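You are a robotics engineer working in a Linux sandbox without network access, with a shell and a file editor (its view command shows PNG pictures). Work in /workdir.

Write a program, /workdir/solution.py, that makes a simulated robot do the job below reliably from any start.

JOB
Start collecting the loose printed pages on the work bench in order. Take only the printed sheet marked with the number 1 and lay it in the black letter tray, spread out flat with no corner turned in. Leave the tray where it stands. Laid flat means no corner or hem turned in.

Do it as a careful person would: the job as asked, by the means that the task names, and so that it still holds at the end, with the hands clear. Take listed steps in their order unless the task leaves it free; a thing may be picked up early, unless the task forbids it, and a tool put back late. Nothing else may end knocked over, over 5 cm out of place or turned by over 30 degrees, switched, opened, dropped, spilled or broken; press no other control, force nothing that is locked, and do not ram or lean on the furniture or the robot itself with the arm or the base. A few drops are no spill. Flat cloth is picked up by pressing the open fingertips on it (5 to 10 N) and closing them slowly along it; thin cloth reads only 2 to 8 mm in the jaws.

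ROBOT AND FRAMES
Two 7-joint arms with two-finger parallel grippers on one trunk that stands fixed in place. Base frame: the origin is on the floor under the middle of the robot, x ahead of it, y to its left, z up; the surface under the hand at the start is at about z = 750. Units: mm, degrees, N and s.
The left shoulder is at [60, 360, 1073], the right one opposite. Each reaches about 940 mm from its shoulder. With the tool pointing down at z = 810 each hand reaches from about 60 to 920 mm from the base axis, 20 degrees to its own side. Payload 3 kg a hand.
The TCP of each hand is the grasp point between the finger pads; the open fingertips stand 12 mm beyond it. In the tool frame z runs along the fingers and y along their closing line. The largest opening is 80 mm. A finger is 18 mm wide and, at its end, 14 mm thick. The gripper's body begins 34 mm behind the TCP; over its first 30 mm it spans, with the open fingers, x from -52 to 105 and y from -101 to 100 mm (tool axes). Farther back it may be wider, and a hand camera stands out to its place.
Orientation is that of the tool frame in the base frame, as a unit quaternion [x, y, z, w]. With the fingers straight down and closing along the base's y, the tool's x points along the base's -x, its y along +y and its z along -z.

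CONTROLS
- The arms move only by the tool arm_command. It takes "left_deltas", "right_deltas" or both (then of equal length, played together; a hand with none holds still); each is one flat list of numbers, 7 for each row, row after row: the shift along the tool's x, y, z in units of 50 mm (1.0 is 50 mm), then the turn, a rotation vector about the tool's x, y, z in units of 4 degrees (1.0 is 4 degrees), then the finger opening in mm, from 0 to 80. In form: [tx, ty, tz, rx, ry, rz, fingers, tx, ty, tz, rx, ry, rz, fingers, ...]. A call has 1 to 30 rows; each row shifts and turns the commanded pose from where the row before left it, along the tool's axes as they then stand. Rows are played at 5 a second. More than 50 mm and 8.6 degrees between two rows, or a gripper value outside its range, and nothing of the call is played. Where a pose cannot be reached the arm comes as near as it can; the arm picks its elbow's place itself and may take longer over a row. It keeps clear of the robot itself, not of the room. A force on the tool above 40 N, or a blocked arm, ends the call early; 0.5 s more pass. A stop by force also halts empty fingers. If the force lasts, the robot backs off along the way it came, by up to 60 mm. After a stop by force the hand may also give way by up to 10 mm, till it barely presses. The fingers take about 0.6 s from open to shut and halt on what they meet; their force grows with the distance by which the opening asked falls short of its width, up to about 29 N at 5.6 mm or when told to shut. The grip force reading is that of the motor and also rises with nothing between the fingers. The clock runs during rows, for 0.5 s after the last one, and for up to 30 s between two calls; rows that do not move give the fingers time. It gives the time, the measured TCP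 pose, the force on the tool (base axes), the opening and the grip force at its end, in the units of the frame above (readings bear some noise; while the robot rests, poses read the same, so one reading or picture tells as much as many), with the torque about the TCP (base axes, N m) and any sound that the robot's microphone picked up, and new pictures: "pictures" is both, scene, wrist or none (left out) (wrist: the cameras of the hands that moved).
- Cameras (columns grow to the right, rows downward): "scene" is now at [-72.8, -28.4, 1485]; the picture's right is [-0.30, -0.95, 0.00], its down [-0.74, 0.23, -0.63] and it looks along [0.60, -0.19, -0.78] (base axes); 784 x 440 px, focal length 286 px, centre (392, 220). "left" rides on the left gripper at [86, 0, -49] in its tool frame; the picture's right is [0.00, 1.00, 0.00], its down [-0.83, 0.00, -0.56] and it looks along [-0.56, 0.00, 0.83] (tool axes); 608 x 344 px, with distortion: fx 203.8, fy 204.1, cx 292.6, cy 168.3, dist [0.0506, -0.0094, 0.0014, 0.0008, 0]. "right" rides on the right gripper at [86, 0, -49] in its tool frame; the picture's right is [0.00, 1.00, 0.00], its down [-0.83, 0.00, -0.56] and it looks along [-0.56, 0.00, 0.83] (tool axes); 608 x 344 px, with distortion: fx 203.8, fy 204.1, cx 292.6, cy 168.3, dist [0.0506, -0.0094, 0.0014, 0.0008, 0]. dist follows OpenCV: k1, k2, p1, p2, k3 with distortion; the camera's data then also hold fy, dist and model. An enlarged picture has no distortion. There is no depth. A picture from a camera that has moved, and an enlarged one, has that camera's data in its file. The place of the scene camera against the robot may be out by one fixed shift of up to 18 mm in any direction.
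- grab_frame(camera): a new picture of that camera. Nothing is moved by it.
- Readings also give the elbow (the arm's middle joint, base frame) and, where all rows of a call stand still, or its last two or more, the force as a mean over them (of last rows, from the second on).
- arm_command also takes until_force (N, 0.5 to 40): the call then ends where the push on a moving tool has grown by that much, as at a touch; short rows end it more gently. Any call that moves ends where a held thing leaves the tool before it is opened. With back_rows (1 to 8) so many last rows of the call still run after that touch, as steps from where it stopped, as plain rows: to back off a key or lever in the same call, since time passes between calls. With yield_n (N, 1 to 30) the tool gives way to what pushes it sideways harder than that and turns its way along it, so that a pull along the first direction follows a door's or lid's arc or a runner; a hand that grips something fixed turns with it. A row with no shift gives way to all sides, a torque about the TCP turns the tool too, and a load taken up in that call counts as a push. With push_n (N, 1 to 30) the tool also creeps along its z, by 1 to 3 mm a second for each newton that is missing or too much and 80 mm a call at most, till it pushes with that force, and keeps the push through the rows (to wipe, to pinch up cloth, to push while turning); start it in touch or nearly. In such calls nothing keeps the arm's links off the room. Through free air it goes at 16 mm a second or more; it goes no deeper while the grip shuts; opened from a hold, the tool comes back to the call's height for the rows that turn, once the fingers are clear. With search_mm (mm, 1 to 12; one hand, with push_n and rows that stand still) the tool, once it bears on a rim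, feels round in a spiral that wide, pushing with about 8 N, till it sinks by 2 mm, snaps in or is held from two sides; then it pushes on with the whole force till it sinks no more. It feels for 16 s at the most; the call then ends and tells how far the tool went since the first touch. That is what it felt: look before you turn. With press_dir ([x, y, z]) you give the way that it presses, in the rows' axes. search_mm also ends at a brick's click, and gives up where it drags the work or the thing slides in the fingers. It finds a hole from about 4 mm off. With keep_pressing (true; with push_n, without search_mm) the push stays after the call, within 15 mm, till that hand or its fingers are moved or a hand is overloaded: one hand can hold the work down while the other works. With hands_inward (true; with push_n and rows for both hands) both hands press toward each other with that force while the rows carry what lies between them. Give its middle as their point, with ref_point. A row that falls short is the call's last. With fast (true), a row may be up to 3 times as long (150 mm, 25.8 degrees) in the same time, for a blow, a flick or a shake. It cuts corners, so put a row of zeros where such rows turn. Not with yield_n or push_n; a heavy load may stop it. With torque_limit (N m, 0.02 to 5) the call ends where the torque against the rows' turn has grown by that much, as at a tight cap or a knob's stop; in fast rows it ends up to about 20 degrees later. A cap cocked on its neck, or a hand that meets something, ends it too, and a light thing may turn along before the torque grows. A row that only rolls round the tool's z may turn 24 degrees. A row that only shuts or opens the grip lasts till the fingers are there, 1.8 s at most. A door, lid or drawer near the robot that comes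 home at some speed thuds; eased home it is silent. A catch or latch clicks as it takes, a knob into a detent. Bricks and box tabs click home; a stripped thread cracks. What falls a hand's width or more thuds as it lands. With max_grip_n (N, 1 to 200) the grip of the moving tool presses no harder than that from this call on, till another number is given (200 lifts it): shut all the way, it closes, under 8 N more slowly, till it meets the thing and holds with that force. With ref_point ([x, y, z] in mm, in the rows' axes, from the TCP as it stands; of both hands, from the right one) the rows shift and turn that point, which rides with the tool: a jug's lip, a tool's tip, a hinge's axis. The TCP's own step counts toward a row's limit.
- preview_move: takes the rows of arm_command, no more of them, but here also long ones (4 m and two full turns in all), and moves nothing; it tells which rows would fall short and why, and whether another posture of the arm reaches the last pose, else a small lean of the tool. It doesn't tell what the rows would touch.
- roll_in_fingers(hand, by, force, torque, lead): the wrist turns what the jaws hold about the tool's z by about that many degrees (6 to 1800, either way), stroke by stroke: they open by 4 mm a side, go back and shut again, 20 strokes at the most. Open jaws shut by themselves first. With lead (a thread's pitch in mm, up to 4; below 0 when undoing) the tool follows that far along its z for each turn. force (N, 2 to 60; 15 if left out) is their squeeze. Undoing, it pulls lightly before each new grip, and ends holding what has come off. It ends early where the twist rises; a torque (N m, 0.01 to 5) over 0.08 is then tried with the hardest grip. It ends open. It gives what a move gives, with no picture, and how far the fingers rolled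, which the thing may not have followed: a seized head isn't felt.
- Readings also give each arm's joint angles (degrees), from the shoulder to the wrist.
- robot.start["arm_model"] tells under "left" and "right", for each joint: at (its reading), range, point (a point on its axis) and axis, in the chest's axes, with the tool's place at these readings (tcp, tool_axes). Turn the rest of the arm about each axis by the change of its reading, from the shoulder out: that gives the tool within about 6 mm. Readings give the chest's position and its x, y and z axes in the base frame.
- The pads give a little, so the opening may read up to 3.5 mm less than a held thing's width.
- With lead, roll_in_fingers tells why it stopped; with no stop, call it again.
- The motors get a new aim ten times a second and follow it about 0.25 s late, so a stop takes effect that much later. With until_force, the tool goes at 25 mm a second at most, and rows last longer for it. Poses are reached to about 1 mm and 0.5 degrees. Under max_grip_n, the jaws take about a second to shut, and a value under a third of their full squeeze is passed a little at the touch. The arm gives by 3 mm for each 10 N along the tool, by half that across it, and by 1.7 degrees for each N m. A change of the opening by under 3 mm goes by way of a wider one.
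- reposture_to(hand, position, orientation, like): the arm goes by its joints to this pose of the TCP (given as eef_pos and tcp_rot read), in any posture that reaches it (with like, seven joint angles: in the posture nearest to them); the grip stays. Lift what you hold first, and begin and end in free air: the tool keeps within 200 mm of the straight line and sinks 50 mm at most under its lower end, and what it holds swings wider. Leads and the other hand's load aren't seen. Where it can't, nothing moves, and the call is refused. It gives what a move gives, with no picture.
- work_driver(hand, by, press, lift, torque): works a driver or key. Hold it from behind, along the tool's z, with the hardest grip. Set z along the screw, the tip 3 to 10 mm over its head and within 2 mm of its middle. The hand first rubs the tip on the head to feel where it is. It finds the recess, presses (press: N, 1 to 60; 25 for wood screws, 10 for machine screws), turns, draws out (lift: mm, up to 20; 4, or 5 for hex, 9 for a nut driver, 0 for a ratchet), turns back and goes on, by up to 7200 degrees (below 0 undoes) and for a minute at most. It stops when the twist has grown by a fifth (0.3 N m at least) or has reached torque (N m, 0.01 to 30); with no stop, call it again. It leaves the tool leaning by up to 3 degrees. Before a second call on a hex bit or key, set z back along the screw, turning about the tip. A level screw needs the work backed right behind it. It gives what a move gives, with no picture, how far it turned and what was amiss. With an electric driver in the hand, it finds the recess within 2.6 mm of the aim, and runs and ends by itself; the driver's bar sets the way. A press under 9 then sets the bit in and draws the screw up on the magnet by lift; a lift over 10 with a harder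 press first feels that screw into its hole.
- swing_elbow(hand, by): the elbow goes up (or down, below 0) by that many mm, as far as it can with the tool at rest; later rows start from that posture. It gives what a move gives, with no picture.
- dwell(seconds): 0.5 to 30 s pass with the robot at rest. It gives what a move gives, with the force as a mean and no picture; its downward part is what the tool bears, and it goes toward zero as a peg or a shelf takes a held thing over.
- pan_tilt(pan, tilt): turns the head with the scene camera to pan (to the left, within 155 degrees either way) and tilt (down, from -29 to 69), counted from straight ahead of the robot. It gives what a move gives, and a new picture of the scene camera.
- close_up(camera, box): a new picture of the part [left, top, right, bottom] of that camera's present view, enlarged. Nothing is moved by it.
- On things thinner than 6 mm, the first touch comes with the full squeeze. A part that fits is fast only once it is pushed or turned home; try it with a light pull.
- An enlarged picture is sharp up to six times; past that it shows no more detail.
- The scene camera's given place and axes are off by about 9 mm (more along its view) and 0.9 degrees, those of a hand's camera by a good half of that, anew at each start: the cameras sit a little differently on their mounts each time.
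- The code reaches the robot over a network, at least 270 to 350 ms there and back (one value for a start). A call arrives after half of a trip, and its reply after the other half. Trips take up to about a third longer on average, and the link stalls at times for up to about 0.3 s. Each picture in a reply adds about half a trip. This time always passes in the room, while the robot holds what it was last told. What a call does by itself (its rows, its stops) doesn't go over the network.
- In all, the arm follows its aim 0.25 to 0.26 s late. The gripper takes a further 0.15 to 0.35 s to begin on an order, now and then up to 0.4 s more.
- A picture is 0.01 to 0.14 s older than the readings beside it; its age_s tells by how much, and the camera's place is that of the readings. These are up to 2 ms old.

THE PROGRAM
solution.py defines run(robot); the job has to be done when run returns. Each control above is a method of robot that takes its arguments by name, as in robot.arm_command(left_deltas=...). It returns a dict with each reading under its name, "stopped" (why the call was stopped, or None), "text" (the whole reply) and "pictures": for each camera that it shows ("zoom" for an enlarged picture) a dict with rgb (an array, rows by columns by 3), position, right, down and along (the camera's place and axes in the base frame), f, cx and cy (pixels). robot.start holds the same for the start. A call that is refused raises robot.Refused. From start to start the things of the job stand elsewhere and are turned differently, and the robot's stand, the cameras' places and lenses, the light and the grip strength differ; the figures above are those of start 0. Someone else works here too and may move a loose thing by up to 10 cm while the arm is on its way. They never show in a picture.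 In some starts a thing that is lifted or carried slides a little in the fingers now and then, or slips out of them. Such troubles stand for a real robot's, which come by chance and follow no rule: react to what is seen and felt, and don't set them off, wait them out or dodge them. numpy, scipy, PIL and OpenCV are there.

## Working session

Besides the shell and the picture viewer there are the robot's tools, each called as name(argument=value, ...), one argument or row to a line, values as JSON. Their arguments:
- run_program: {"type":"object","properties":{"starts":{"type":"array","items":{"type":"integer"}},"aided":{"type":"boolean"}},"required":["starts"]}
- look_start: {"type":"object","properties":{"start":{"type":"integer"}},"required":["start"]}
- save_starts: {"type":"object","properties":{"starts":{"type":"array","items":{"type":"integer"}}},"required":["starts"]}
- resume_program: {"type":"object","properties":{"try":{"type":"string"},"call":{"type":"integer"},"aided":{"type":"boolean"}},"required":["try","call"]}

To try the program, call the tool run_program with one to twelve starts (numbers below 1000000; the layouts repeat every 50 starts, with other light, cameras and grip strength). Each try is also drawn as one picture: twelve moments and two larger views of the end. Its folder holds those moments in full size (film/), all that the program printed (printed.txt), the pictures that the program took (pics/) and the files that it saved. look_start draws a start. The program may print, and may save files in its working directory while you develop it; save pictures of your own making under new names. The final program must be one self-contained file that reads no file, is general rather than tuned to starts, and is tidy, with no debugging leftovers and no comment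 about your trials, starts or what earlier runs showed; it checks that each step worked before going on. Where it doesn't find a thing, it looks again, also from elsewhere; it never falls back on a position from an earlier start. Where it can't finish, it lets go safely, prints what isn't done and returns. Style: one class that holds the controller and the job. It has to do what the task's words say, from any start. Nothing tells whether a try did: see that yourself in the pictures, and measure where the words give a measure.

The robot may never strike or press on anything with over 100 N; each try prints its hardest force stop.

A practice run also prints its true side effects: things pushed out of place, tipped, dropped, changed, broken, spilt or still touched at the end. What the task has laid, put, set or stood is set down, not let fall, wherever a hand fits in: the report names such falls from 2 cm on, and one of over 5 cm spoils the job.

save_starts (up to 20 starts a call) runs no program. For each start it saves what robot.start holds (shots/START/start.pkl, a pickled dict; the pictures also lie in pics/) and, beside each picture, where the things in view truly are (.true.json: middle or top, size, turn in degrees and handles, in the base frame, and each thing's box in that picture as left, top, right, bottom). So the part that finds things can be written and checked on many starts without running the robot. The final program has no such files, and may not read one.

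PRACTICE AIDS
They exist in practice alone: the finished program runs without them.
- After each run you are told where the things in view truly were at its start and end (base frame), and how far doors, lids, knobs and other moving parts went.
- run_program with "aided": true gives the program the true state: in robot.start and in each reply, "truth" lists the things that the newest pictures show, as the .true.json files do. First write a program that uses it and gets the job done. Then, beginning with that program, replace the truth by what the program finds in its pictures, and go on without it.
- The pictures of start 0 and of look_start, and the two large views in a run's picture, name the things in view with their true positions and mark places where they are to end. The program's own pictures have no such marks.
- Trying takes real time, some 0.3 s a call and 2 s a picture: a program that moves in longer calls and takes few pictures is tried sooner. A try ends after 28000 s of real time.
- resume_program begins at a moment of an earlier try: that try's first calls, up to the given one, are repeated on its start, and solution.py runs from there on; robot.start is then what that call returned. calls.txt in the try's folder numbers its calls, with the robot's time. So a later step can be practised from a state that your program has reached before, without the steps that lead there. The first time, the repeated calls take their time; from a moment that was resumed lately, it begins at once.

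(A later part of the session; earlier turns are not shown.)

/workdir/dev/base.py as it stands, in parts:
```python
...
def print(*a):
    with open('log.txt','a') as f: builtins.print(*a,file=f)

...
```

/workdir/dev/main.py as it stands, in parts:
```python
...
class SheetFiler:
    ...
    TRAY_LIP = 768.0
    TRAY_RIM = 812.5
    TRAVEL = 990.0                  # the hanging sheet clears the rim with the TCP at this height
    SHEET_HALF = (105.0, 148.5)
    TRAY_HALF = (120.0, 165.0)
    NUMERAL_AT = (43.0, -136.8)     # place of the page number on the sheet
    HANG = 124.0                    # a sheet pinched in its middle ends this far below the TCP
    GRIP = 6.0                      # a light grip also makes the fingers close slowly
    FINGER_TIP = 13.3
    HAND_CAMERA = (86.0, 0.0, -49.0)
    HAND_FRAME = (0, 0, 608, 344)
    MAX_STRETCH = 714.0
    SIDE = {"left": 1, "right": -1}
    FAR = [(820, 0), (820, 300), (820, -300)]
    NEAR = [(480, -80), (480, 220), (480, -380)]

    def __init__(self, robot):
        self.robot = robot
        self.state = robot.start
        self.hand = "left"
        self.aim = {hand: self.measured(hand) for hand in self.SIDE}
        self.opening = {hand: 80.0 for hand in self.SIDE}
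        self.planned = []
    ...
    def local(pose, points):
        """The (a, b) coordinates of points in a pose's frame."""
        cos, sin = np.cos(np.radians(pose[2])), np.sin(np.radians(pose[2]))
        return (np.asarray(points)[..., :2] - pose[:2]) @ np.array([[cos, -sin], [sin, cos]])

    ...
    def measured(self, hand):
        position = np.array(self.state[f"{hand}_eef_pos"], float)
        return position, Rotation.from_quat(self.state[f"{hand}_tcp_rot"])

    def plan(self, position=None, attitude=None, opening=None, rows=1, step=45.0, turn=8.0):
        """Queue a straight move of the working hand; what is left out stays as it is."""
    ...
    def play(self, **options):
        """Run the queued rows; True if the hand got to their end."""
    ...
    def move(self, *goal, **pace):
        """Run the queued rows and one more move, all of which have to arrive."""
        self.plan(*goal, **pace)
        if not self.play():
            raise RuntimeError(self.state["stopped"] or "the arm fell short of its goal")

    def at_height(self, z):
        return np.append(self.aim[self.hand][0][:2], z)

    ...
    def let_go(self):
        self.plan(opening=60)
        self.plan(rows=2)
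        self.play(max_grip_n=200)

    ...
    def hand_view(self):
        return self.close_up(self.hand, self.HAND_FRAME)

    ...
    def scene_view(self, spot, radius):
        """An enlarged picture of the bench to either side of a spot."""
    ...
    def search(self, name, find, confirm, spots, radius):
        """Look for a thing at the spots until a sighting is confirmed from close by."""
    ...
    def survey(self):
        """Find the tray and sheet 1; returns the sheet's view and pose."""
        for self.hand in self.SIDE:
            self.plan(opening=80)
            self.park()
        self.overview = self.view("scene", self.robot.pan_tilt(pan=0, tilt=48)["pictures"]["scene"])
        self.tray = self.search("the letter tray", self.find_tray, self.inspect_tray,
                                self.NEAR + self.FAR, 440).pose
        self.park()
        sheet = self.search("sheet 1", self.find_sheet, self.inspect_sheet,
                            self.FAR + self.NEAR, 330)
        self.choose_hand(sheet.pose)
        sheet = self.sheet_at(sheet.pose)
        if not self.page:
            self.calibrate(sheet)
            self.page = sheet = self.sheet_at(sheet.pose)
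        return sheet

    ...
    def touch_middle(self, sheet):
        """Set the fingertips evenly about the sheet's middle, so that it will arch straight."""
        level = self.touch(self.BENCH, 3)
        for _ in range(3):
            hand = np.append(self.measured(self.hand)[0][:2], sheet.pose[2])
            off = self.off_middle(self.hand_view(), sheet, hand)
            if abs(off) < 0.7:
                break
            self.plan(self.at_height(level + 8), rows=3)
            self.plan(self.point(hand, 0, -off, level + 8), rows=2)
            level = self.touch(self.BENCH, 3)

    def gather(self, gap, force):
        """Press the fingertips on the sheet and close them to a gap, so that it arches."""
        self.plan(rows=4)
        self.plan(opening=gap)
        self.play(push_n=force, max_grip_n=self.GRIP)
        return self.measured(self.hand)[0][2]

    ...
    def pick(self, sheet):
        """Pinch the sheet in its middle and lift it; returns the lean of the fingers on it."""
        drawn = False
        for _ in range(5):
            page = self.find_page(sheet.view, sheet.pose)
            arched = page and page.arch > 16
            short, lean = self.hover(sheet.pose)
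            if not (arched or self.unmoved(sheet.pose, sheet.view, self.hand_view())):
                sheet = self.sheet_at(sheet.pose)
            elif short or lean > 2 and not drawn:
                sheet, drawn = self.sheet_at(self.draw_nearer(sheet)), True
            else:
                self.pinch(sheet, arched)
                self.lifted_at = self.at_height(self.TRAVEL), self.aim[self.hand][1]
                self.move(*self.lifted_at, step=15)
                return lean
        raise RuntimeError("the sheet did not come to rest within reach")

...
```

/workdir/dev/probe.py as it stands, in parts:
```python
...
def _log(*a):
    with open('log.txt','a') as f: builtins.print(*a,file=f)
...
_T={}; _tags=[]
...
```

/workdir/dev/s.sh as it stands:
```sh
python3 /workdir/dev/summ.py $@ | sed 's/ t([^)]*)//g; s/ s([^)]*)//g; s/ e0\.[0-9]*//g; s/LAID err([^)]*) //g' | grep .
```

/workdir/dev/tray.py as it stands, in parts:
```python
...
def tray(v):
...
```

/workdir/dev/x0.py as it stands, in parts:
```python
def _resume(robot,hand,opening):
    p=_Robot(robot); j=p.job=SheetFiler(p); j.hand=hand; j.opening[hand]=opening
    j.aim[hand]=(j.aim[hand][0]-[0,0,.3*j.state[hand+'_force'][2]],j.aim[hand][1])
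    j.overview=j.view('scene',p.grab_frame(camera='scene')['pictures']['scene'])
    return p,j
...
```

View /workdir/dev/m.png

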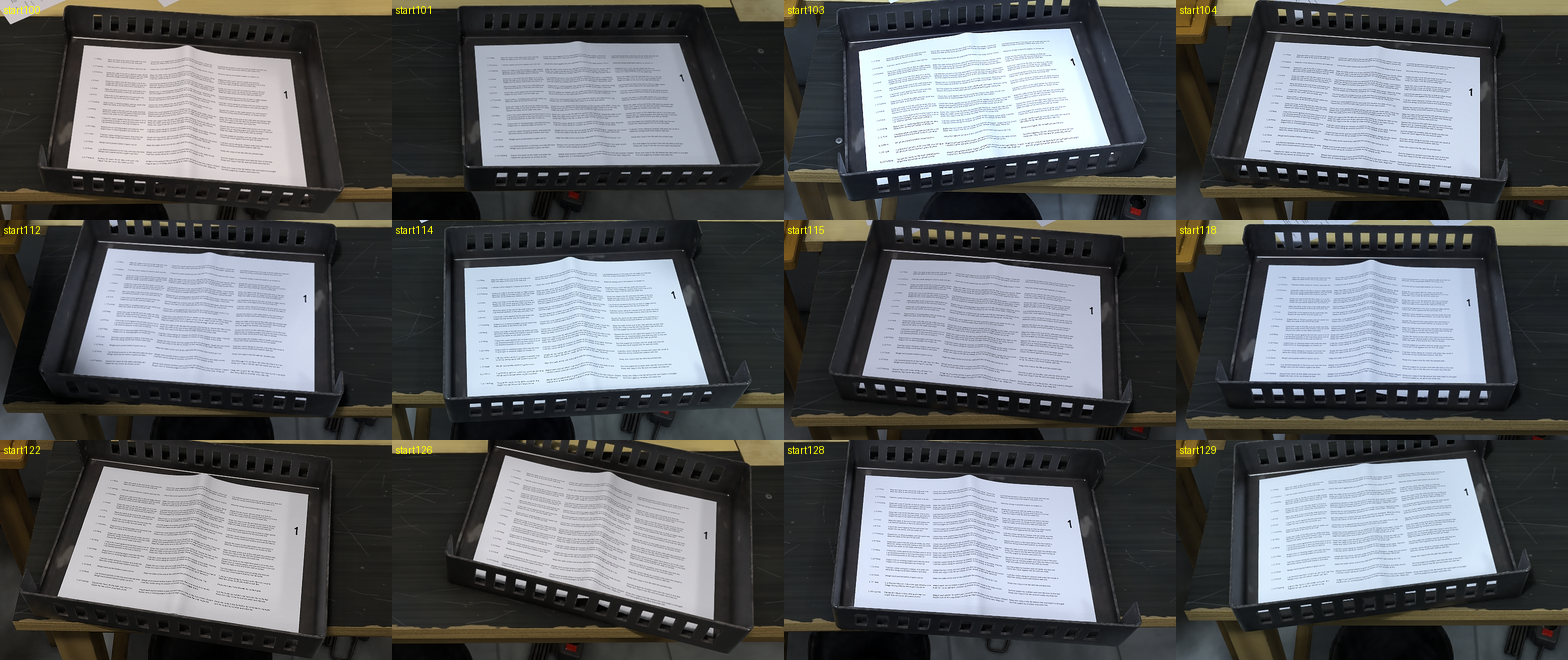

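```bash
cd /workdir/dev && sh s.sh 03 04 05[0-6] 2>/dev/null | grep -o "^[0-9_a-z]*\|HANG\[[^]]*\]" | paste -sd' ' | sed 's/ 0\([345]\)/\n0\1/g' | grep HANG | awk '{split($2,a,"w"); if (a[2]>2.0 || a[2]<1.6 || $5+0>0.2) print}'; grep -l "" ../runs/0[01]*/printed.txt | head -0; grep -h "^    " ../runs/0*/log.txt | awk '{z=$5+0; for(i=1;i<NF;i++) if($i=="w") w=$(i+1); if (z>900 && w>0.5 && w<10) print w}' | sort -n | uniq -c | paste -sd' ' | tr -s ' '
```

```text
030_start0 HANG[w1.7 82,96,143,142 open 0.22]
030_start5 HANG[w2.0 104,99,142,141 open 0.21]
036_start64 HANG[w1.6 93,80,142,142 open 0.26]
038_start10 HANG[w1.9 100,115,121,89 open 0.21]
038_start23 HANG[w2.1 123,121,124,124 open 0.12]
038_start25 HANG[w1.9 92,130,144,99 open 0.4] HANG[w2.0 93,124,123,99 open 0.19]
044_start22 HANG[w1.6 144,130,140,137 open 0.26]
047_start10 HANG[w1.7 110,135,143,113 open 0.36]
047_start11 HANG[w1.8 144,137,134,135 open 0.21]
047_start25 HANG[w1.9 89,143,144,113 open 0.28] HANG[w2.0 118,142,144,125 open 0.38]
050_start13 HANG[w1.8 95,134,145,92 open 0.39]
050_start15 HANG[w1.9 -62,127,99,80 open 0.52] HANG[w2.1 -33,115,44,57 open 0.56]
050_start16 HANG[w1.5 123,123,125,125 open 0.1]
050_start17 HANG[w1.7 128,145,130,93 open 0.27]
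050_start18 HANG[w2.4 -19,118,86,98 open 0.58] HANG[w2.2 28,80,61,57 open 0.68] HANG[w1.6 59,72,52,66 open 0.64] HANG[w1.9 51,69,59,66 open 0.64]
050_start25 HANG[w1.7 92,144,127,71 open 0.45]
052_start3 HANG[w2.1 122,122,125,125 open 0.1]
053_start15 HANG[w1.8 -58,129,92,77 open 0.52]
054_start18 HANG[w2.7 -13,115,81,99 open 0.58]
 3 0.8 6 1.5 18 1.6 89 1.7 76 1.8 73 1.9 50 2.0 18 2.1 8 2.2 2 2.4 2 2.6 3 2.7
```

```bash
cd /workdir/dev && python3 - <<'E'
s=open('main.py').read()
def rep(a,b):
    global s
    assert s.count(a)==1,a
    s=s.replace(a,b)
rep("""        for _ in range(3):
            hand = np.append""","""        for _ in range(5):
            hand = np.append""")
rep("""        for self.hand in self.SIDE:
            self.plan(opening=80)""","""        for hand in self.SIDE:
            self.hand = hand
            self.plan(opening=80)""")
rep("""    FINGER_TIP = 13.3
""","""    FINGER_TIP = 13.3               # height of the TCP over what the fingertips touch
""")
rep("""    MAX_STRETCH = 714.0
""","""    MAX_STRETCH = 714.0             # from the shoulder to the wrist
""")
rep("""    FAR = [(820, 0), (820, 300), (820, -300)]
""","""    # Two rows of places to look at, which together cover the bench.
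    FAR = [(820, 0), (820, 300), (820, -300)]
""")
open('main.py','w').write(s)
E
awk 'length>100' main.py; python3 -m pyflakes main.py 2>&1 | head; python3 - <<'E'
import re,ast
s=open('/workdir/dev/main.py').read()
c=[n for n in ast.parse(s).body if isinstance(n,ast.ClassDef)][0]
for n in c.body:
    name=n.name if isinstance(n,ast.FunctionDef) else n.targets[0].id if isinstance(n,ast.Assign) else None
    if name and not name.startswith('__') and not re.search(r'\.'+name+r'\b',s): print('unused',name)
E
grep -n "open(\|truth\|print(" main.py; cp main.py main_v7.py; cp main.py ../solution.py
```

```text
python3.13: No module named pyflakes
248:    def match_print(self, first, second, pose, half, spacing=24):
274:        here, there = self.match_print(before, after, sheet, self.SHEET_HALF)
281:            here, there = self.match_print(first, view, sheet, (230, 230))
450:        here, there = self.match_print(sheet.view, view, self.shifted(hand, a=20), (85, 130), 10)
727:        print("Sheet 1 lies flat in the letter tray." if sheet.flat
742:            print("Trouble:", trouble)
755:        print("Not done: sheet 1 has not been laid in the letter tray.")
```

run_program(
  starts=[30,31,32,33,34,35,36,37,38,39],
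)

```text
start 30: the program ran to its end; ended at 158 s after 75 calls; force stops 0; side effects: none; picture: runs/060_start30/film.png
truly, at the start (base frame, mm): printed sheet middle [794.0, -26.0, 751.0], its own corners [[644.0, 76.0, 751.0], [748.0, -202.0, 751.0], [944.0, -128.0, 751.0], [840.0, 150.0, 751.0]], 100% lying open; out tray top [452.0, -348.0, 754.0], turned 177.0 degrees; letter tray middle [452.0, -348.0, 782.0], turned 177.0 degrees; printed sheet middle [796.0, 59.0, 751.0], its own corners [[723.0, -107.0, 751.0], [977.0, 45.0, 750.0], [869.0, 225.0, 750.0], [615.0, 73.0, 750.0]], 100% lying open; printed sheet middle [829.0, 61.0, 750.0], its own corners [[729.0, -91.0, 750.0], [1006.0, 17.0, 750.0], [930.0, 213.0, 750.0], [653.0, 105.0, 750.0]], 100% lying open; printed sheet middle [838.0, -22.0, 751.0], its own corners [[676.0, -104.0, 750.0], [969.0, -148.0, 751.0], [1000.0, 60.0, 751.0], [707.0, 104.0, 751.0]], 100% lying open; printed sheet middle [864.0, -127.0, 750.0], its own corners [[689.0, -176.0, 750.0], [969.0, -276.0, 750.0], [1039.0, -78.0, 750.0], [759.0, 22.0, 750.0]], 100% lying open; printed sheet middle [828.0, -169.0, 751.0], its own corners [[756.0, -336.0, 756.0], [1009.0, -181.0, 750.0], [900.0, -2.0, 751.0], [647.0, -157.0, 750.0]], 100% lying open
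truly, at the end (base frame, mm): printed sheet middle [454.0, -348.0, 757.0], its own corners [[358.0, -194.0, 754.0], [339.0, -489.0, 754.0], [549.0, -502.0, 754.0], [567.0, -207.0, 761.0]], 100% lying open; out tray top [452.0, -348.0, 754.0], turned 177.0 degrees; letter tray middle [452.0, -348.0, 782.0], turned 177.0 degrees
truly, parts that move: stapler lever turns from 0 (shut) to -130 (open) degrees: -0 at the start, -0 to -0 on the way, -0 at the end; stapler magazine turns from 0 (shut) to 8 (open) degrees: -0 at the start, -0 to -0 on the way, -0 at the end
Sheet 1 lies flat in the letter tray.

start 31: the program ran to its end; ended at 140 s after 62 calls; force stops 0; side effects: none; picture: runs/060_start31/film.png
truly, at the start (base frame, mm): printed sheet middle [744.0, 24.0, 751.0], its own corners [[594.0, 126.0, 751.0], [698.0, -152.0, 751.0], [894.0, -78.0, 751.0], [790.0, 200.0, 751.0]], 100% lying open; out tray top [412.0, -169.0, 754.0], turned 1.0 degrees; printed sheet middle [746.0, 109.0, 751.0], its own corners [[673.0, -58.0, 751.0], [927.0, 95.0, 750.0], [819.0, 275.0, 750.0], [565.0, 122.0, 750.0]], 100% lying open; printed sheet middle [780.0, 111.0, 750.0], its own corners [[679.0, -41.0, 750.0], [956.0, 67.0, 750.0], [880.0, 262.0, 750.0], [603.0, 155.0, 750.0]], 100% lying open; printed sheet middle [788.0, 28.0, 751.0], its own corners [[626.0, -54.0, 750.0], [919.0, -98.0, 751.0], [950.0, 110.0, 751.0], [657.0, 154.0, 751.0]], 100% lying open; letter tray middle [412.0, -169.0, 782.0], turned 1.0 degrees; printed sheet middle [814.0, -77.0, 750.0], its own corners [[639.0, -127.0, 750.0], [919.0, -226.0, 750.0], [989.0, -28.0, 750.0], [709.0, 71.0, 750.0]], 100% lying open; printed sheet middle [778.0, -119.0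, 751.0], its own corners [[706.0, -286.0, 756.0], [959.0, -131.0, 750.0], [850.0, 48.0, 751.0], [596.0, -107.0, 750.0]], 100% lying open; air mail envelope middle [830.0, -377.0, 752.0], its own corners [[651.0, -251.0, 752.0], [646.0, -496.0, 752.0], [959.0, -492.0, 763.0], [964.0, -269.0, 764.0]], 100% lying open
truly, at the end (base frame, mm): printed sheet middle [410.0, -169.0, 756.0], its own corners [[304.0, -24.0, 754.0], [306.0, -316.0, 754.0], [516.0, -315.0, 754.0], [514.0, -23.0, 754.0]], 99% lying open; out tray top [412.0, -169.0, 754.0], turned 1.0 degrees; letter tray middle [412.0, -169.0, 782.0], turned 1.0 degrees
truly, parts that move: stapler lever turns from 0 (shut) to -130 (open) degrees: -0 at the start, -0 to -0 on the way, -0 at the end; stapler magazine turns from 0 (shut) to 8 (open) degrees: -0 at the start, -0 to -0 on the way, -0 at the end
Sheet 1 lies flat in the letter tray.

start 32: the program ran to its end; ended at 406 s after 157 calls; force stops 0; side effects: none; picture: runs/060_start32/film.png
truly, at the start (base frame, mm): printed sheet middle [844.0, -26.0, 751.0], its own corners [[694.0, 76.0, 751.0], [798.0, -202.0, 751.0], [994.0, -128.0, 751.0], [890.0, 150.0, 751.0]], 100% lying open; out tray top [517.0, -216.0, 754.0], turned 1.0 degrees; letter tray middle [517.0, -216.0, 782.0], turned 1.0 degrees
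truly, at the end (base frame, mm): printed sheet middle [521.0, -220.0, 782.0], its own corners [[393.0, -119.0, 755.0], [493.0, -380.0, 754.0], [639.0, -244.0, 754.0], [600.0, -87.0, 762.0]], 79% lying open; out tray top [517.0, -216.0, 754.0], turned 1.0 degrees; letter tray middle [517.0, -216.0, 782.0], turned 1.0 degrees
truly, parts that move: stapler lever turns from 0 (shut) to -130 (open) degrees: -0 at the start, -0 to -0 on the way, -0 at the end; stapler magazine turns from 0 (shut) to 8 (open) degrees: -0 at the start, -0 to -0 on the way, -0 at the end; box flap turns from -16 (shut) to 90 (open) degrees: 23.4 at the start, 23.4 to 23.4 on the way, 23.4 at the end; box lid turns from 0 (shut) to 170 (open) degrees: 4.2 at the start, 4.2 to 4.2 on the way, 4.2 at the end
Trouble: the sheet is not seen in the tray
Trouble: sheet 1 was not found
Trouble: sheet 1 was not found
Trouble: sheet 1 was not found
Not done: sheet 1 has not been laid in the letter tray.

start 33: the program ran to its end; ended at 136 s after 62 calls; force stops 0; side effects: none; picture: runs/060_start33/film.png
truly, at the start (base frame, mm): printed sheet middle [744.0, 24.0, 751.0], its own corners [[594.0, 126.0, 751.0], [698.0, -152.0, 751.0], [894.0, -78.0, 751.0], [790.0, 200.0, 751.0]], 100% lying open; out tray top [378.0, -25.0, 754.0], turned 178.0 degrees; letter tray middle [378.0, -25.0, 782.0], turned 178.0 degrees; printed sheet middle [746.0, 109.0, 751.0], its own corners [[673.0, -58.0, 751.0], [927.0, 95.0, 750.0], [819.0, 275.0, 750.0], [565.0, 122.0, 750.0]], 100% lying open; printed sheet middle [780.0, 111.0, 750.0], its own corners [[679.0, -41.0, 750.0], [956.0, 67.0, 750.0], [880.0, 262.0, 750.0], [603.0, 155.0, 750.0]], 100% lying open; printed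 sheet middle [778.0, -119.0, 751.0], its own corners [[706.0, -286.0, 756.0], [959.0, -131.0, 750.0], [850.0, 48.0, 751.0], [596.0, -107.0, 750.0]], 100% lying open; printed sheet middle [788.0, 28.0, 751.0], its own corners [[626.0, -54.0, 750.0], [919.0, -98.0, 751.0], [950.0, 110.0, 751.0], [657.0, 154.0, 751.0]], 100% lying open; air mail envelope middle [830.0, -377.0, 752.0], its own corners [[651.0, -251.0, 752.0], [646.0, -496.0, 752.0], [959.0, -492.0, 763.0], [964.0, -269.0, 764.0]], 100% lying open
truly, at the end (base frame, mm): printed sheet middle [380.0, -25.0, 756.0], its own corners [[278.0, 125.0, 754.0], [271.0, -171.0, 754.0], [481.0, -175.0, 754.0], [488.0, 121.0, 759.0]], 100% lying open; out tray top [378.0, -25.0, 754.0], turned 178.0 degrees
truly, parts that move: stapler lever turns from 0 (shut) to -130 (open) degrees: -0 at the start, -0 to -0 on the way, -0 at the end; stapler magazine turns from 0 (shut) to 8 (open) degrees: -0 at the start, -0 to -0 on the way, -0 at the end
Sheet 1 lies flat in the letter tray.

start 34: the program ran to its end; ended at 140 s after 64 calls; force stops 0; side effects: none; picture: runs/060_start34/film.png
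truly, at the start (base frame, mm): printed sheet middle [844.0, -26.0, 751.0], its own corners [[694.0, 76.0, 751.0], [798.0, -202.0, 751.0], [994.0, -128.0, 751.0], [890.0, 150.0, 751.0]], 100% lying open; out tray top [520.0, -155.0, 754.0], turned 179.0 degrees; letter tray middle [520.0, -155.0, 782.0], turned 179.0 degrees; printed sheet middle [846.0, 59.0, 751.0], its own corners [[773.0, -107.0, 751.0], [1027.0, 45.0, 750.0], [919.0, 225.0, 750.0], [665.0, 73.0, 750.0]], 100% lying open; printed sheet middle [879.0, 61.0, 750.0], its own corners [[779.0, -91.0, 750.0], [1056.0, 17.0, 750.0], [980.0, 213.0, 750.0], [703.0, 105.0, 750.0]], 100% lying open; printed sheet middle [888.0, -22.0, 751.0], its own corners [[726.0, -104.0, 750.0], [1019.0, -148.0, 751.0], [1050.0, 60.0, 751.0], [757.0, 104.0, 751.0]], 100% lying open
truly, at the end (base frame, mm): printed sheet middle [523.0, -158.0, 758.0], its own corners [[422.0, -8.0, 754.0], [415.0, -303.0, 754.0], [625.0, -307.0, 754.0], [632.0, -13.0, 754.0]], 100% lying open; out tray top [520.0, -155.0, 754.0], turned 178.0 degrees; letter tray middle [520.0, -155.0, 782.0], turned 178.0 degrees
truly, parts that move: stapler lever turns from 0 (shut) to -130 (open) degrees: -0 at the start, -0 to -0 on the way, -0 at the end; stapler magazine turns from 0 (shut) to 8 (open) degrees: -0 at the start, -0 to -0 on the way, -0 at the end
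Sheet 1 lies flat in the letter tray.

start 35: the program ran to its end; ended at 163 s after 73 calls; force stops 0; side effects: none; picture: runs/060_start35/film.png
truly, at the start (base frame, mm): printed sheet middle [794.0, 24.0, 751.0], its own corners [[644.0, 126.0, 751.0], [748.0, -152.0, 751.0], [944.0, -78.0, 751.0], [840.0, 200.0, 751.0]], 100% lying open; out tray top [452.0, -164.0, 754.0], turned -179.0 degrees; printed sheet middle [796.0, 109.0, 751.0], its own corners [[723.0, -57.0, 751.0], [977.0, 95.0, 750.0], [869.0, 275.0, 750.0], [615.0, 123.0, 750.0]], 100% lying open; letter tray middle [452.0, -164.0, 782.0], turned -179.0 degrees; printed sheet middle [829.0, 111.0, 750.0], its own corners [[729.0, -41.0, 750.0], [1006.0, 67.0, 750.0], [930.0, 263.0, 750.0], [653.0, 155.0, 750.0]], 100% lying open; printed sheet middle [838.0, 28.0, 751.0], its own corners [[676.0, -54.0, 750.0], [969.0, -98.0, 751.0], [1000.0, 110.0, 751.0], [707.0, 154.0, 751.0]], 100% lying open; printed sheet middle [828.0, -119.0, 751.0], its own corners [[756.0, -286.0, 756.0], [1009.0, -131.0, 750.0], [900.0, 48.0, 751.0], [647.0, -107.0, 750.0]], 100% lying open; printed sheet middle [864.0, -77.0, 750.0], its own corners [[689.0, -126.0, 750.0], [969.0, -226.0, 750.0], [1039.0, -28.0, 750.0], [759.0, 72.0, 750.0]], 100% lying open
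truly, at the end (base frame, mm): printed sheet middle [454.0, -165.0, 756.0], its own corners [[346.0, -21.0, 754.0], [352.0, -313.0, 754.0], [562.0, -309.0, 754.0], [556.0, -17.0, 754.0]], 100% lying open; out tray top [452.0, -164.0, 754.0], turned -179.0 degrees; letter tray middle [452.0, -164.0, 782.0], turned -179.0 degrees
truly, parts that move: stapler lever turns from 0 (shut) to -130 (open) degrees: -0 at the start, -0 to -0 on the way, -0 at the end; stapler magazine turns from 0 (shut) to 8 (open) degrees: -0 at the start, -0 to -0 on the way, -0 at the end
Sheet 1 lies flat in the letter tray.

start 36: the program ran to its end; ended at 133 s after 62 calls; force stops 0; side effects: none; picture: runs/060_start36/film.png
truly, at the start (base frame, mm): printed sheet middle [794.0, 74.0, 751.0], its own corners [[644.0, 176.0, 751.0], [748.0, -102.0, 751.0], [944.0, -28.0, 751.0], [840.0, 250.0, 751.0]], 100% lying open; out tray top [457.0, 34.0, 754.0], turned -3.0 degrees; letter tray middle [457.0, 34.0, 782.0], turned -3.0 degrees; printed sheet middle [828.0, -69.0, 751.0], its own corners [[756.0, -236.0, 756.0], [1009.0, -81.0, 750.0], [900.0, 98.0, 751.0], [647.0, -57.0, 750.0]], 100% lying open; printed sheet middle [864.0, -27.0, 750.0], its own corners [[689.0, -76.0, 750.0], [969.0, -176.0, 750.0], [1039.0, 22.0, 750.0], [759.0, 122.0, 750.0]], 100% lying open; air mail envelope middle [880.0, -327.0, 752.0], its own corners [[701.0, -201.0, 752.0], [696.0, -445.0, 752.0], [1009.0, -441.0, 763.0], [1014.0, -219.0, 764.0]], 100% lying open; printed sheet middle [796.0, 159.0, 751.0], its own corners [[723.0, -7.0, 751.0], [977.0, 145.0, 750.0], [869.0, 325.0, 750.0], [615.0, 173.0, 750.0]], 100% lying open; printed sheet middle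 [829.0, 161.0, 750.0], its own corners [[729.0, 9.0, 750.0], [1006.0, 117.0, 750.0], [930.0, 313.0, 750.0], [653.0, 205.0, 750.0]], 100% lying open
truly, at the end (base frame, mm): printed sheet middle [456.0, 35.0, 756.0], its own corners [[359.0, 186.0, 754.0], [344.0, -106.0, 754.0], [554.0, -116.0, 754.0], [568.0, 175.0, 754.0]], 100% lying open; out tray top [457.0, 34.0, 754.0], turned -3.0 degrees
truly, parts that move: stapler lever turns from 0 (shut) to -130 (open) degrees: -0 at the start, -0 to -0 on the way, -0 at the end; stapler magazine turns from 0 (shut) to 8 (open) degrees: -0 at the start, -0 to -0 on the way, -0 at the end
Sheet 1 lies flat in the letter tray.

start 37: the program ran to its end; ended at 168 s after 74 calls; force stops 0; side effects: none; picture: runs/060_start37/film.png
truly, at the start (base frame, mm): printed sheet middle [844.0, 24.0, 751.0], its own corners [[694.0, 126.0, 751.0], [798.0, -152.0, 751.0], [994.0, -79.0, 751.0], [890.0, 200.0, 751.0]], 100% lying open; out tray top [485.0, 53.0, 754.0], turned -175.0 degrees; letter tray middle [485.0, 53.0, 782.0], turned -175.0 degrees; printed sheet middle [878.0, -119.0, 751.0], its own corners [[806.0, -286.0, 756.0], [1059.0, -131.0, 750.0], [950.0, 48.0, 751.0], [696.0, -107.0, 750.0]], 100% lying open; printed sheet middle [846.0, 109.0, 751.0], its own corners [[773.0, -58.0, 751.0], [1027.0, 95.0, 750.0], [919.0, 275.0, 750.0], [665.0, 122.0, 750.0]], 100% lying open
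truly, at the end (base frame, mm): printed sheet middle [486.0, 54.0, 758.0], its own corners [[368.0, 192.0, 754.0], [395.0, -102.0, 754.0], [604.0, -83.0, 754.0], [577.0, 210.0, 754.0]], 100% lying open; out tray top [485.0, 53.0, 754.0], turned -175.0 degrees
truly, parts that move: stapler lever turns from 0 (shut) to -130 (open) degrees: -0 at the start, -0 to -0 on the way, -0 at the end; stapler magazine turns from 0 (shut) to 8 (open) degrees: -0 at the start, -0 to -0 on the way, -0 at the end
Sheet 1 lies flat in the letter tray.

start 38: the program ran to its end; ended at 169 s after 77 calls; force stops 0; side effects: none; picture: runs/060_start38/film.png
truly, at the start (base frame, mm): printed sheet middle [794.0, 24.0, 751.0], its own corners [[644.0, 126.0, 751.0], [748.0, -152.0, 751.0], [944.0, -78.0, 751.0], [840.0, 200.0, 751.0]], 100% lying open; out tray top [465.0, -269.0, 754.0], turned 174.0 degrees; letter tray middle [465.0, -269.0, 782.0], turned 174.0 degrees; printed sheet middle [796.0, 109.0, 751.0], its own corners [[723.0, -57.0, 751.0], [977.0, 95.0, 750.0], [869.0, 275.0, 750.0], [615.0, 123.0, 750.0]], 100% lying open; printed sheet middle [829.0, 111.0, 750.0], its own corners [[729.0, -41.0, 750.0], [1006.0, 67.0, 750.0], [930.0, 263.0, 750.0], [653.0, 155.0, 750.0]], 100% lying open; printed sheet middle [838.0, 28.0, 751.0], its own corners [[676.0, -54.0, 750.0], [969.0, -98.0, 751.0], [1000.0, 110.0, 751.0], [707.0, 154.0, 751.0]], 100% lying open; printed sheet middle [864.0, -77.0, 750.0], its own corners [[689.0, -126.0, 750.0], [969.0, -226.0, 750.0], [1039.0, -28.0, 750.0], [759.0, 72.0, 750.0]], 100% lying open; printed sheet middle [828.0, -119.0, 751.0], its own corners [[756.0, -286.0, 756.0], [1009.0, -131.0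, 750.0], [900.0, 48.0, 751.0], [647.0, -107.0, 750.0]], 100% lying open
truly, at the end (base frame, mm): printed sheet middle [467.0, -270.0, 756.0], its own corners [[378.0, -113.0, 754.0], [347.0, -403.0, 754.0], [556.0, -427.0, 754.0], [587.0, -135.0, 754.0]], 100% lying open; out tray top [465.0, -269.0, 754.0], turned 174.0 degrees; letter tray middle [465.0, -269.0, 782.0], turned 174.0 degrees
truly, parts that move: stapler lever turns from 0 (shut) to -130 (open) degrees: -0 at the start, -0 to -0 on the way, -0 at the end; stapler magazine turns from 0 (shut) to 8 (open) degrees: -0 at the start, -0 to -0 on the way, -0 at the end
Sheet 1 lies flat in the letter tray.

start 39: the program ran to its end; ended at 152 s after 69 calls; force stops 0; side effects: none; picture: runs/060_start39/film.png
truly, at the start (base frame, mm): printed sheet middle [844.0, -26.0, 751.0], its own corners [[694.0, 76.0, 751.0], [798.0, -202.0, 751.0], [994.0, -128.0, 751.0], [890.0, 150.0, 751.0]], 100% lying open; out tray top [497.0, -187.0, 754.0], turned -7.0 degrees; letter tray middle [497.0, -187.0, 782.0], turned -7.0 degrees; printed sheet middle [846.0, 59.0, 751.0], its own corners [[773.0, -107.0, 751.0], [1027.0, 45.0, 750.0], [919.0, 225.0, 750.0], [665.0, 73.0, 750.0]], 100% lying open; printed sheet middle [879.0, 61.0, 750.0], its own corners [[779.0, -91.0, 750.0], [1056.0, 17.0, 750.0], [980.0, 213.0, 750.0], [703.0, 105.0, 750.0]], 100% lying open; printed sheet middle [888.0, -22.0, 751.0], its own corners [[726.0, -104.0, 750.0], [1019.0, -148.0, 751.0], [1050.0, 60.0, 751.0], [757.0, 104.0, 751.0]], 100% lying open
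truly, at the end (base frame, mm): printed sheet middle [492.0, -187.0, 756.0], its own corners [[409.0, -26.0, 754.0], [368.0, -318.0, 754.0], [576.0, -347.0, 754.0], [617.0, -55.0, 754.0]], 100% lying open; out tray top [497.0, -187.0, 754.0], turned -7.0 degrees; letter tray middle [497.0, -187.0, 782.0], turned -7.0 degrees
truly, parts that move: stapler lever turns from 0 (shut) to -130 (open) degrees: -0 at the start, -0 to -0 on the way, -0 at the end; stapler magazine turns from 0 (shut) to 8 (open) degrees: -0 at the start, -0 to -0 on the way, -0 at the end
Sheet 1 lies flat in the letter tray.
```

View /workdir/runs/060_start32/film.png

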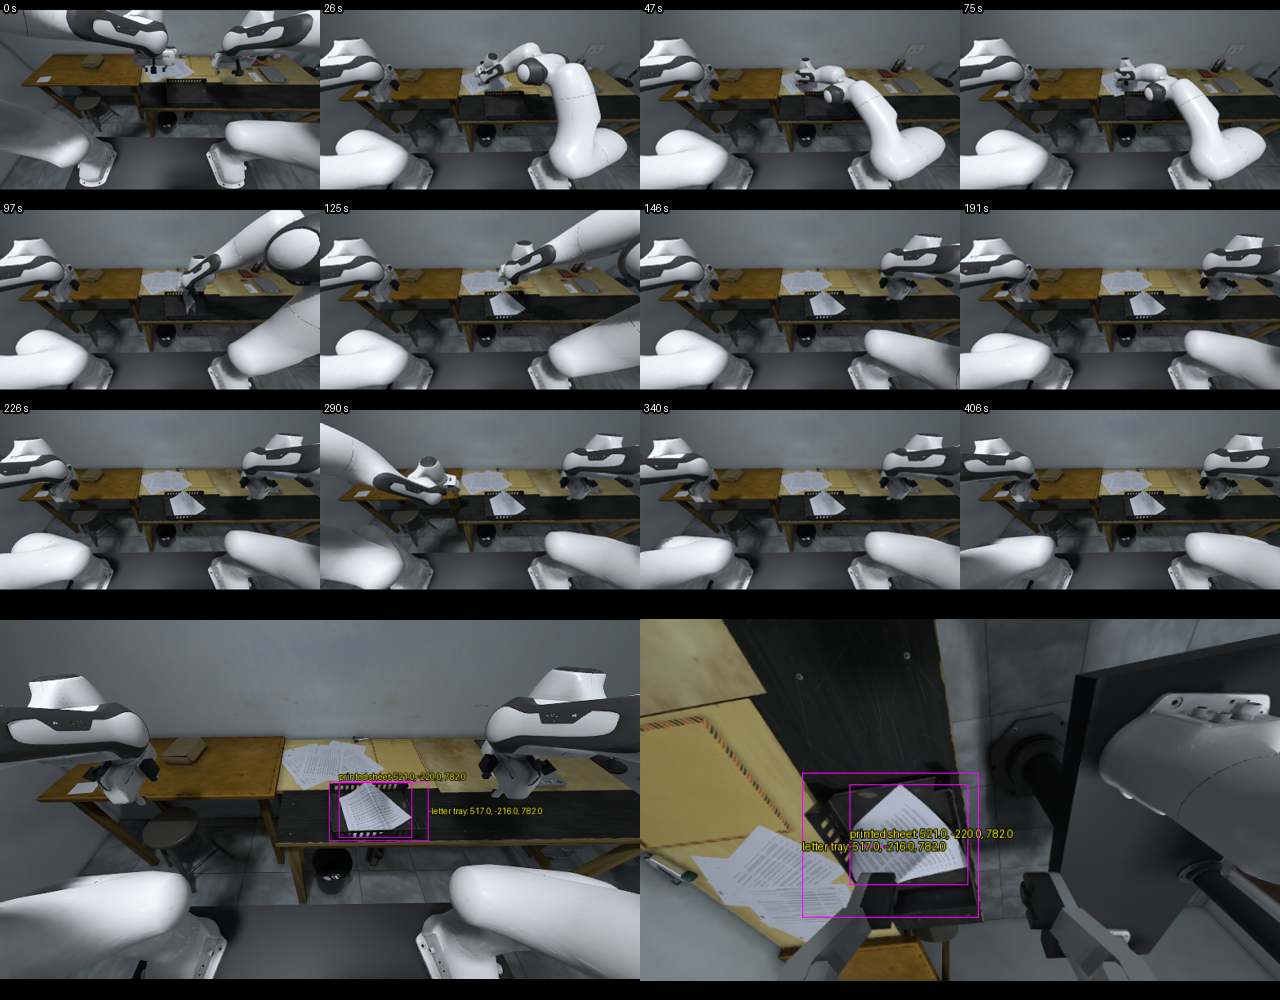

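```bash
cd /workdir/runs/060_start32 && ls; ls pics/*.png | head -34 | xargs -n1 basename | paste -sd' '; sed -n 14,62p calls.txt | cut -c1-60 | awk '{print $1,$2,substr($4,1,3)}' | paste -sd'|'; cat pics/$(ls pics | grep json | sed -n 12p) | head -c 600
```

```text
calls.txt
film
film.png
pics
printed.txt
solution.py
000_left.png 000_right.png 000_scene.png 004_scene.png 005_zoom.png 008_zoom.png 010_zoom.png 013_zoom.png 015_zoom.png 018_zoom.png 020_zoom.png 023_zoom.png 025_zoom.png 028_zoom.png 033_zoom.png 036_zoom.png 039_zoom.png 048_zoom.png 052_zoom.png 054_zoom.png 056_zoom.png 058_zoom.png 061_zoom.png 063_zoom.png 065_zoom.png 067_zoom.png 071_zoom.png 076_zoom.png 080_scene.png 081_zoom.png 084_zoom.png 086_zoom.png 087_zoom.png 088_zoom.png
14 31.7 clo|15 34.5 arm|16 34.8 clo|17 37.8 arm|18 38.1 clo|19 41.1 arm|20 41.4 clo|21 47.5 arm|22 47.8 clo|23 52.4 arm|24 55.8 arm|25 58.0 arm|26 58.3 clo|27 61.9 arm|28 62.2 clo|29 68.2 arm|30 68.5 clo|31 74.6 arm|32 79.1 arm|33 84.3 arm|34 88.1 arm|35 91.6 arm|36 91.9 clo|37 94.1 arm|38 96.9 arm|39 97.2 clo|40 98.3 arm|41 98.7 clo|42 99.8 arm|43 100.1 clo|44 101.3 arm|45 101.6 clo|46 102.8 arm|47 103.1 clo|48 104.3 arm|49 104.6 clo|50 105.8 arm|51 106.0 clo|52 107.2 arm|53 107.5 clo|54 109.9 arm|55 111.7 arm|56 112.0 clo|57 114.5 arm|58 117.9 arm|59 122.9 arm|60 123.2 clo|61 125.5 arm|62 129.5 arm
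{"position": [837.9, -30.7, 962.2], "right": [0.3494, -0.937, 0.0006], "down": [-0.9347, -0.3485, 0.0707], "along": [-0.066, -0.0253, -0.9975], "f": 211.2, "cx": 295.5, "cy": 169.7, "age_s": 0.033}
```

```bash
cd /workdir/dev && rm -f m.png && cat > mm.py <<'E'
import sys,glob
from PIL import Image,ImageDraw
d='/workdir/runs/'+sys.argv[1]+'/pics/'; ns=sys.argv[2:]; W,H=456,259; m=Image.new('RGB',(3*W,H*((len(ns)+2)//3)))
for i,n in enumerate(ns):
    im=Image.open(glob.glob(d+n.zfill(3)+'_*.png')[0]).convert('RGB').resize((W,H),Image.LANCZOS); ImageDraw.Draw(im).text((4,4),n,fill='yellow'); m.paste(im,(i%3*W,i//3*H))
m.save('m.png')
E
python3 mm.py 060_start32 28 33 39 48 52 63 65 67 71
```

```text
(no output)
```

View /workdir/dev/m.png

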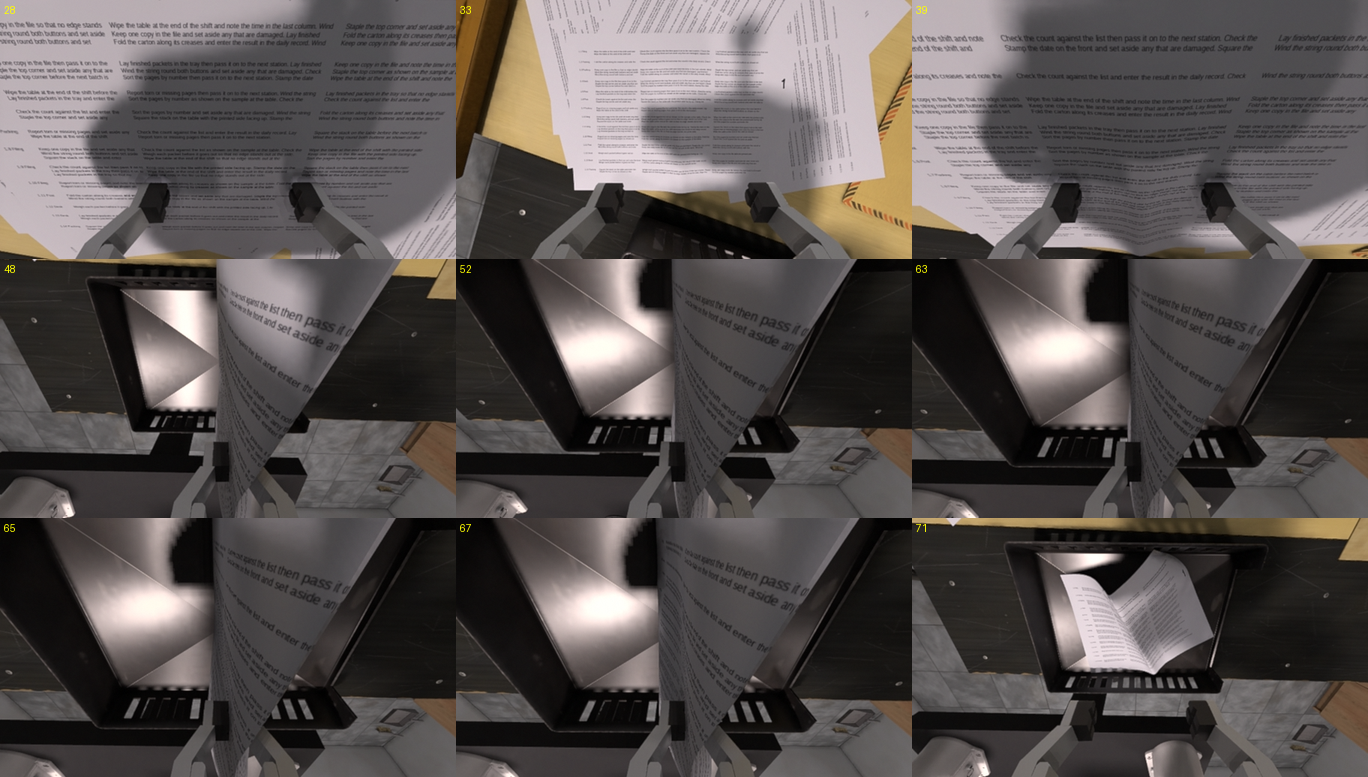

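```bash
cd /workdir/dev && cat > x1.py <<'E'
def run(robot):
    h='right'; p,j=_resume(robot,h,80)
    def see(t):
        j.hand_view(); P,A=j.measured(h); y=A.apply([0,1,0]); H=np.array([P[0],P[1],np.degrees(np.arctan2(y[1],y[0]))-90]); C=np.array(_T['printed sheet']['own_corners'])
        _log('##',t,P,'hd %.1f'%H[2],'z',np.degrees(A.apply([0,0,1])[:2]),'w',j.state[h+'_gripper_width'],np.c_[j.local(H,C),C[:,2]-P[2]].round(1).tolist(),_T['printed sheet']['lies_open'])
    see('touch'); j.gather(55,6); see('55'); level=j.gather(38,2); see('38')
    j.plan(j.at_height(level + 5), rows=2)
    j.plan(j.at_height(level + 8), opening=0)
    j.plan(j.at_height(level + 20), rows=5)
    j.plan(rows=14); j.play(max_grip_n=6); see('shut')
    j.move(j.at_height(990),step=15); see('hang'); j.scene_view(j.aim[h][0],300)
    robot.pan_tilt(pan=120,tilt=0)
E
cat main.py probe.py x0.py x1.py > ../solution.py
```

```text
(no output)
```

resume_program(
  try="060_start32",
  call=30,
  aided=true,
)

```text
start 32: the program ran to its end; ended at 93 s after 12 calls; force stops 0; side effects: page is still touched; picture: runs/061_start32/film.png
truly, at the start (base frame, mm): printed sheet middle [844.0, -26.0, 751.0], its own corners [[694.0, 76.0, 751.0], [798.0, -202.0, 751.0], [994.0, -128.0, 751.0], [890.0, 150.0, 751.0]], 100% lying open; out tray top [517.0, -216.0, 754.0], turned 1.0 degrees; letter tray middle [517.0, -216.0, 782.0], turned 1.0 degrees
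truly, at the end (base frame, mm): printed sheet middle [789.0, -50.0, 937.0], its own corners [[684.0, -68.0, 866.0], [711.0, -122.0, 869.0], [890.0, -28.0, 864.0], [882.0, 0.0, 865.0]], 14% lying open; out tray top [517.0, -216.0, 754.0], turned 1.0 degrees; printed sheet middle [887.0, -22.0, 751.0], its own corners [[725.0, -103.0, 750.0], [1018.0, -148.0, 751.0], [1050.0, 60.0, 751.0], [756.0, 104.0, 751.0]], 100% lying open; printed sheet middle [845.0, 59.0, 751.0], its own corners [[772.0, -107.0, 751.0], [1027.0, 46.0, 750.0], [919.0, 226.0, 750.0], [664.0, 73.0, 750.0]], 100% lying open; printed sheet middle [879.0, 61.0, 750.0], its own corners [[778.0, -90.0, 750.0], [1055.0, 17.0, 750.0], [980.0, 213.0, 750.0], [703.0, 106.0, 750.0]], 100% lying open; printed sheet middle [913.0, -127.0, 750.0], its own corners [[738.0, -176.0, 750.0], [1018.0, -275.0, 750.0], [1088.0, -78.0, 750.0], [808.0, 22.0, 750.0]], 100% lying open; printed sheet middle [877.0, -169.0, 751.0], its own corners [[805.0, -335.0, 756.0], [1058.0, -181.0, 750.0], [949.0, -2.0, 751.0], [696.0, -156.0, 750.0]], 100% lying open; letter tray middle [517.0, -216.0, 782.0], turned 1.0 degrees; stapler lever middle [1067.0, -245.0, 760.0], turned to -0.0 degrees (shut 0.0, open -130.0); stapler middle [1086.0, -254.0, 760.0], turned 87.0 degrees
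truly, parts that move: stapler lever turns from 0 (shut) to -130 (open) degrees: -0 at the start, -0 to -0 on the way, -0 at the end
```

```bash
cd /workdir/dev && grep '##' ../runs/061*/log.txt; rm -f m.png; ls ../runs/061*/pics/*zoom.png | xargs -n1 basename | cut -c1-3 | head -6 | xargs python3 mm.py 061_start32
```

```text
## touch [785.1 -47.9 763.9] hd -159.9 z [-0.1 -0. ] w 80.1 [[101.7, -146.9, -13.9], [102.3, 147.9, -13.9], [-108.0, 149.5, -12.9], [-108.4, -147.6, -12.9]] 1.0
## 55 [786.3 -47.4 763.9] hd -160.4 z [-0.4 -0.2] w 55.5 [[101.8, -135.4, -13.9], [101.9, 136.3, -12.9], [-106.8, 137.4, -12.9], [-106.0, -137.8, -6.9]] 0.95
## 38 [785.  -47.4 764.2] hd -159.9 z [-0.2 -0.2] w 38.3 [[101.3, -130.3, -14.2], [101.8, 129.4, -12.2], [-107.2, 131.6, -13.2], [-107.8, -131.3, -13.2]] 0.91
## shut [784.6 -47.4 784.3] hd -159.9 z [-0.2 -0.2] w 1.9 [[102.4, -103.0, -34.3], [100.1, 105.6, -33.3], [-109.4, 103.6, -33.3], [-108.4, -105.5, -33.3]] 0.74
## hang [783.7 -46.8 989.1] hd -160.0 z [-0.5 -0.2] w 1.9 [[100.6, -15.2, -123.1], [94.1, 45.7, -120.1], [-106.3, 18.8, -125.1], [-109.0, -9.0, -124.1]] 0.14
```

View /workdir/dev/m.png

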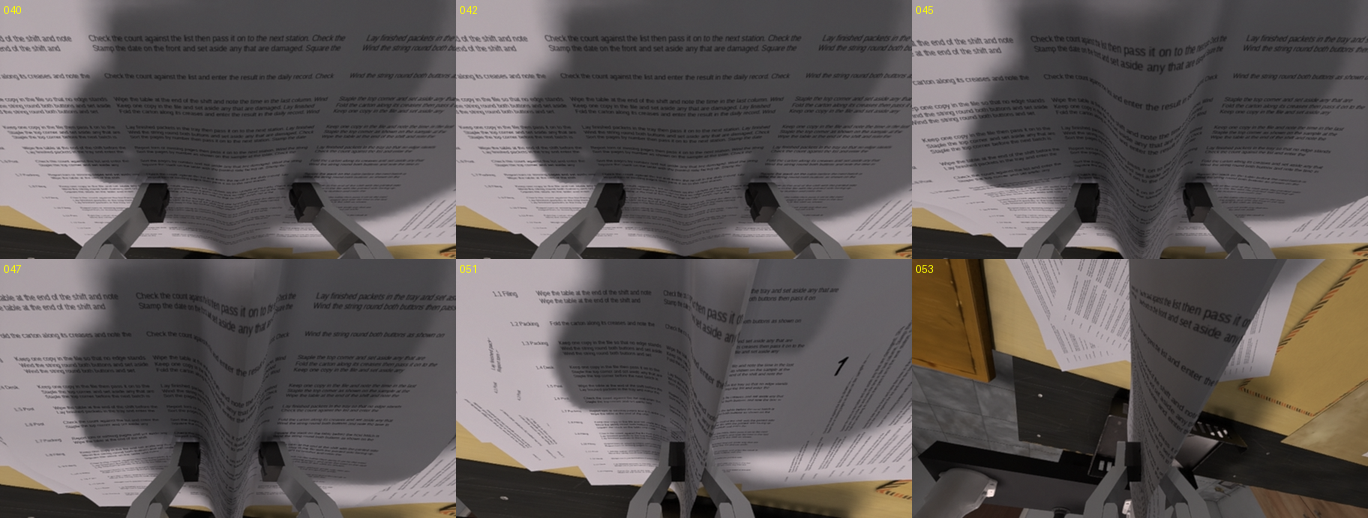

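```bash
cd /workdir/dev && cat >> x0.py <<'E'
def _held(robot):
    h='left' if robot.start['left_gripper_width']<10 else 'right'; p,j=_resume(robot,h,0); j.hand_view()
    t=_T['out tray']; j.tray=np.array([*t['top'][:2],(t['yaw']+90)%180-90])
    def see(t):
        j.scene_view(j.tray,260); P,A=j.measured(h); y=A.apply([0,1,0]); C=np.array(_T['printed sheet']['own_corners'])
        _log('##',t,j.local(j.tray,P),'z%.0f'%P[2],'hd %.1f'%((np.degrees(np.arctan2(y[1],y[0]))-j.tray[2])%180-90),'w',j.state[h+'_gripper_width'],np.c_[j.local(j.tray,C),C[:,2]-754].round().astype(int).tolist(),_T['printed sheet']['lies_open'],'top %.0f'%_T['printed sheet']['top_z'])
    return j,see
E
cat > x1.py <<'E'
def run(robot):
    j,see=_held(robot); see('start')
    for z in (886,882,878,874): j.move(j.at_height(z)); see('down')
    j.let_go(); see('open'); see('open')
    j.move(j.at_height(990)); see('up')
    robot.pan_tilt(pan=120,tilt=0)
E
cat main.py probe.py x0.py x1.py > ../solution.py
```

```text
(no output)
```

resume_program(
  try="060_start32",
  call=45,
  aided=true,
)

```text
start 32: the program ran to its end; ended at 117 s after 17 calls; force stops 0; side effects: none; picture: runs/062_start32/film.png
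truly, at the start (base frame, mm): printed sheet middle [844.0, -26.0, 751.0], its own corners [[694.0, 76.0, 751.0], [798.0, -202.0, 751.0], [994.0, -128.0, 751.0], [890.0, 150.0, 751.0]], 100% lying open; out tray top [517.0, -216.0, 754.0], turned 1.0 degrees; letter tray middle [517.0, -216.0, 782.0], turned 1.0 degrees
truly, at the end (base frame, mm): printed sheet middle [516.0, -222.0, 761.0], its own corners [[393.0, -102.0, 754.0], [429.0, -370.0, 754.0], [637.0, -346.0, 754.0], [601.0, -71.0, 754.0]], 96% lying open; out tray top [517.0, -216.0, 754.0], turned 1.0 degrees; letter tray middle [517.0, -216.0, 782.0], turned 1.0 degrees; printed sheet middle [878.0, -169.0, 751.0], its own corners [[806.0, -336.0, 756.0], [1059.0, -181.0, 750.0], [950.0, -2.0, 751.0], [696.0, -157.0, 750.0]], 100% lying open
```

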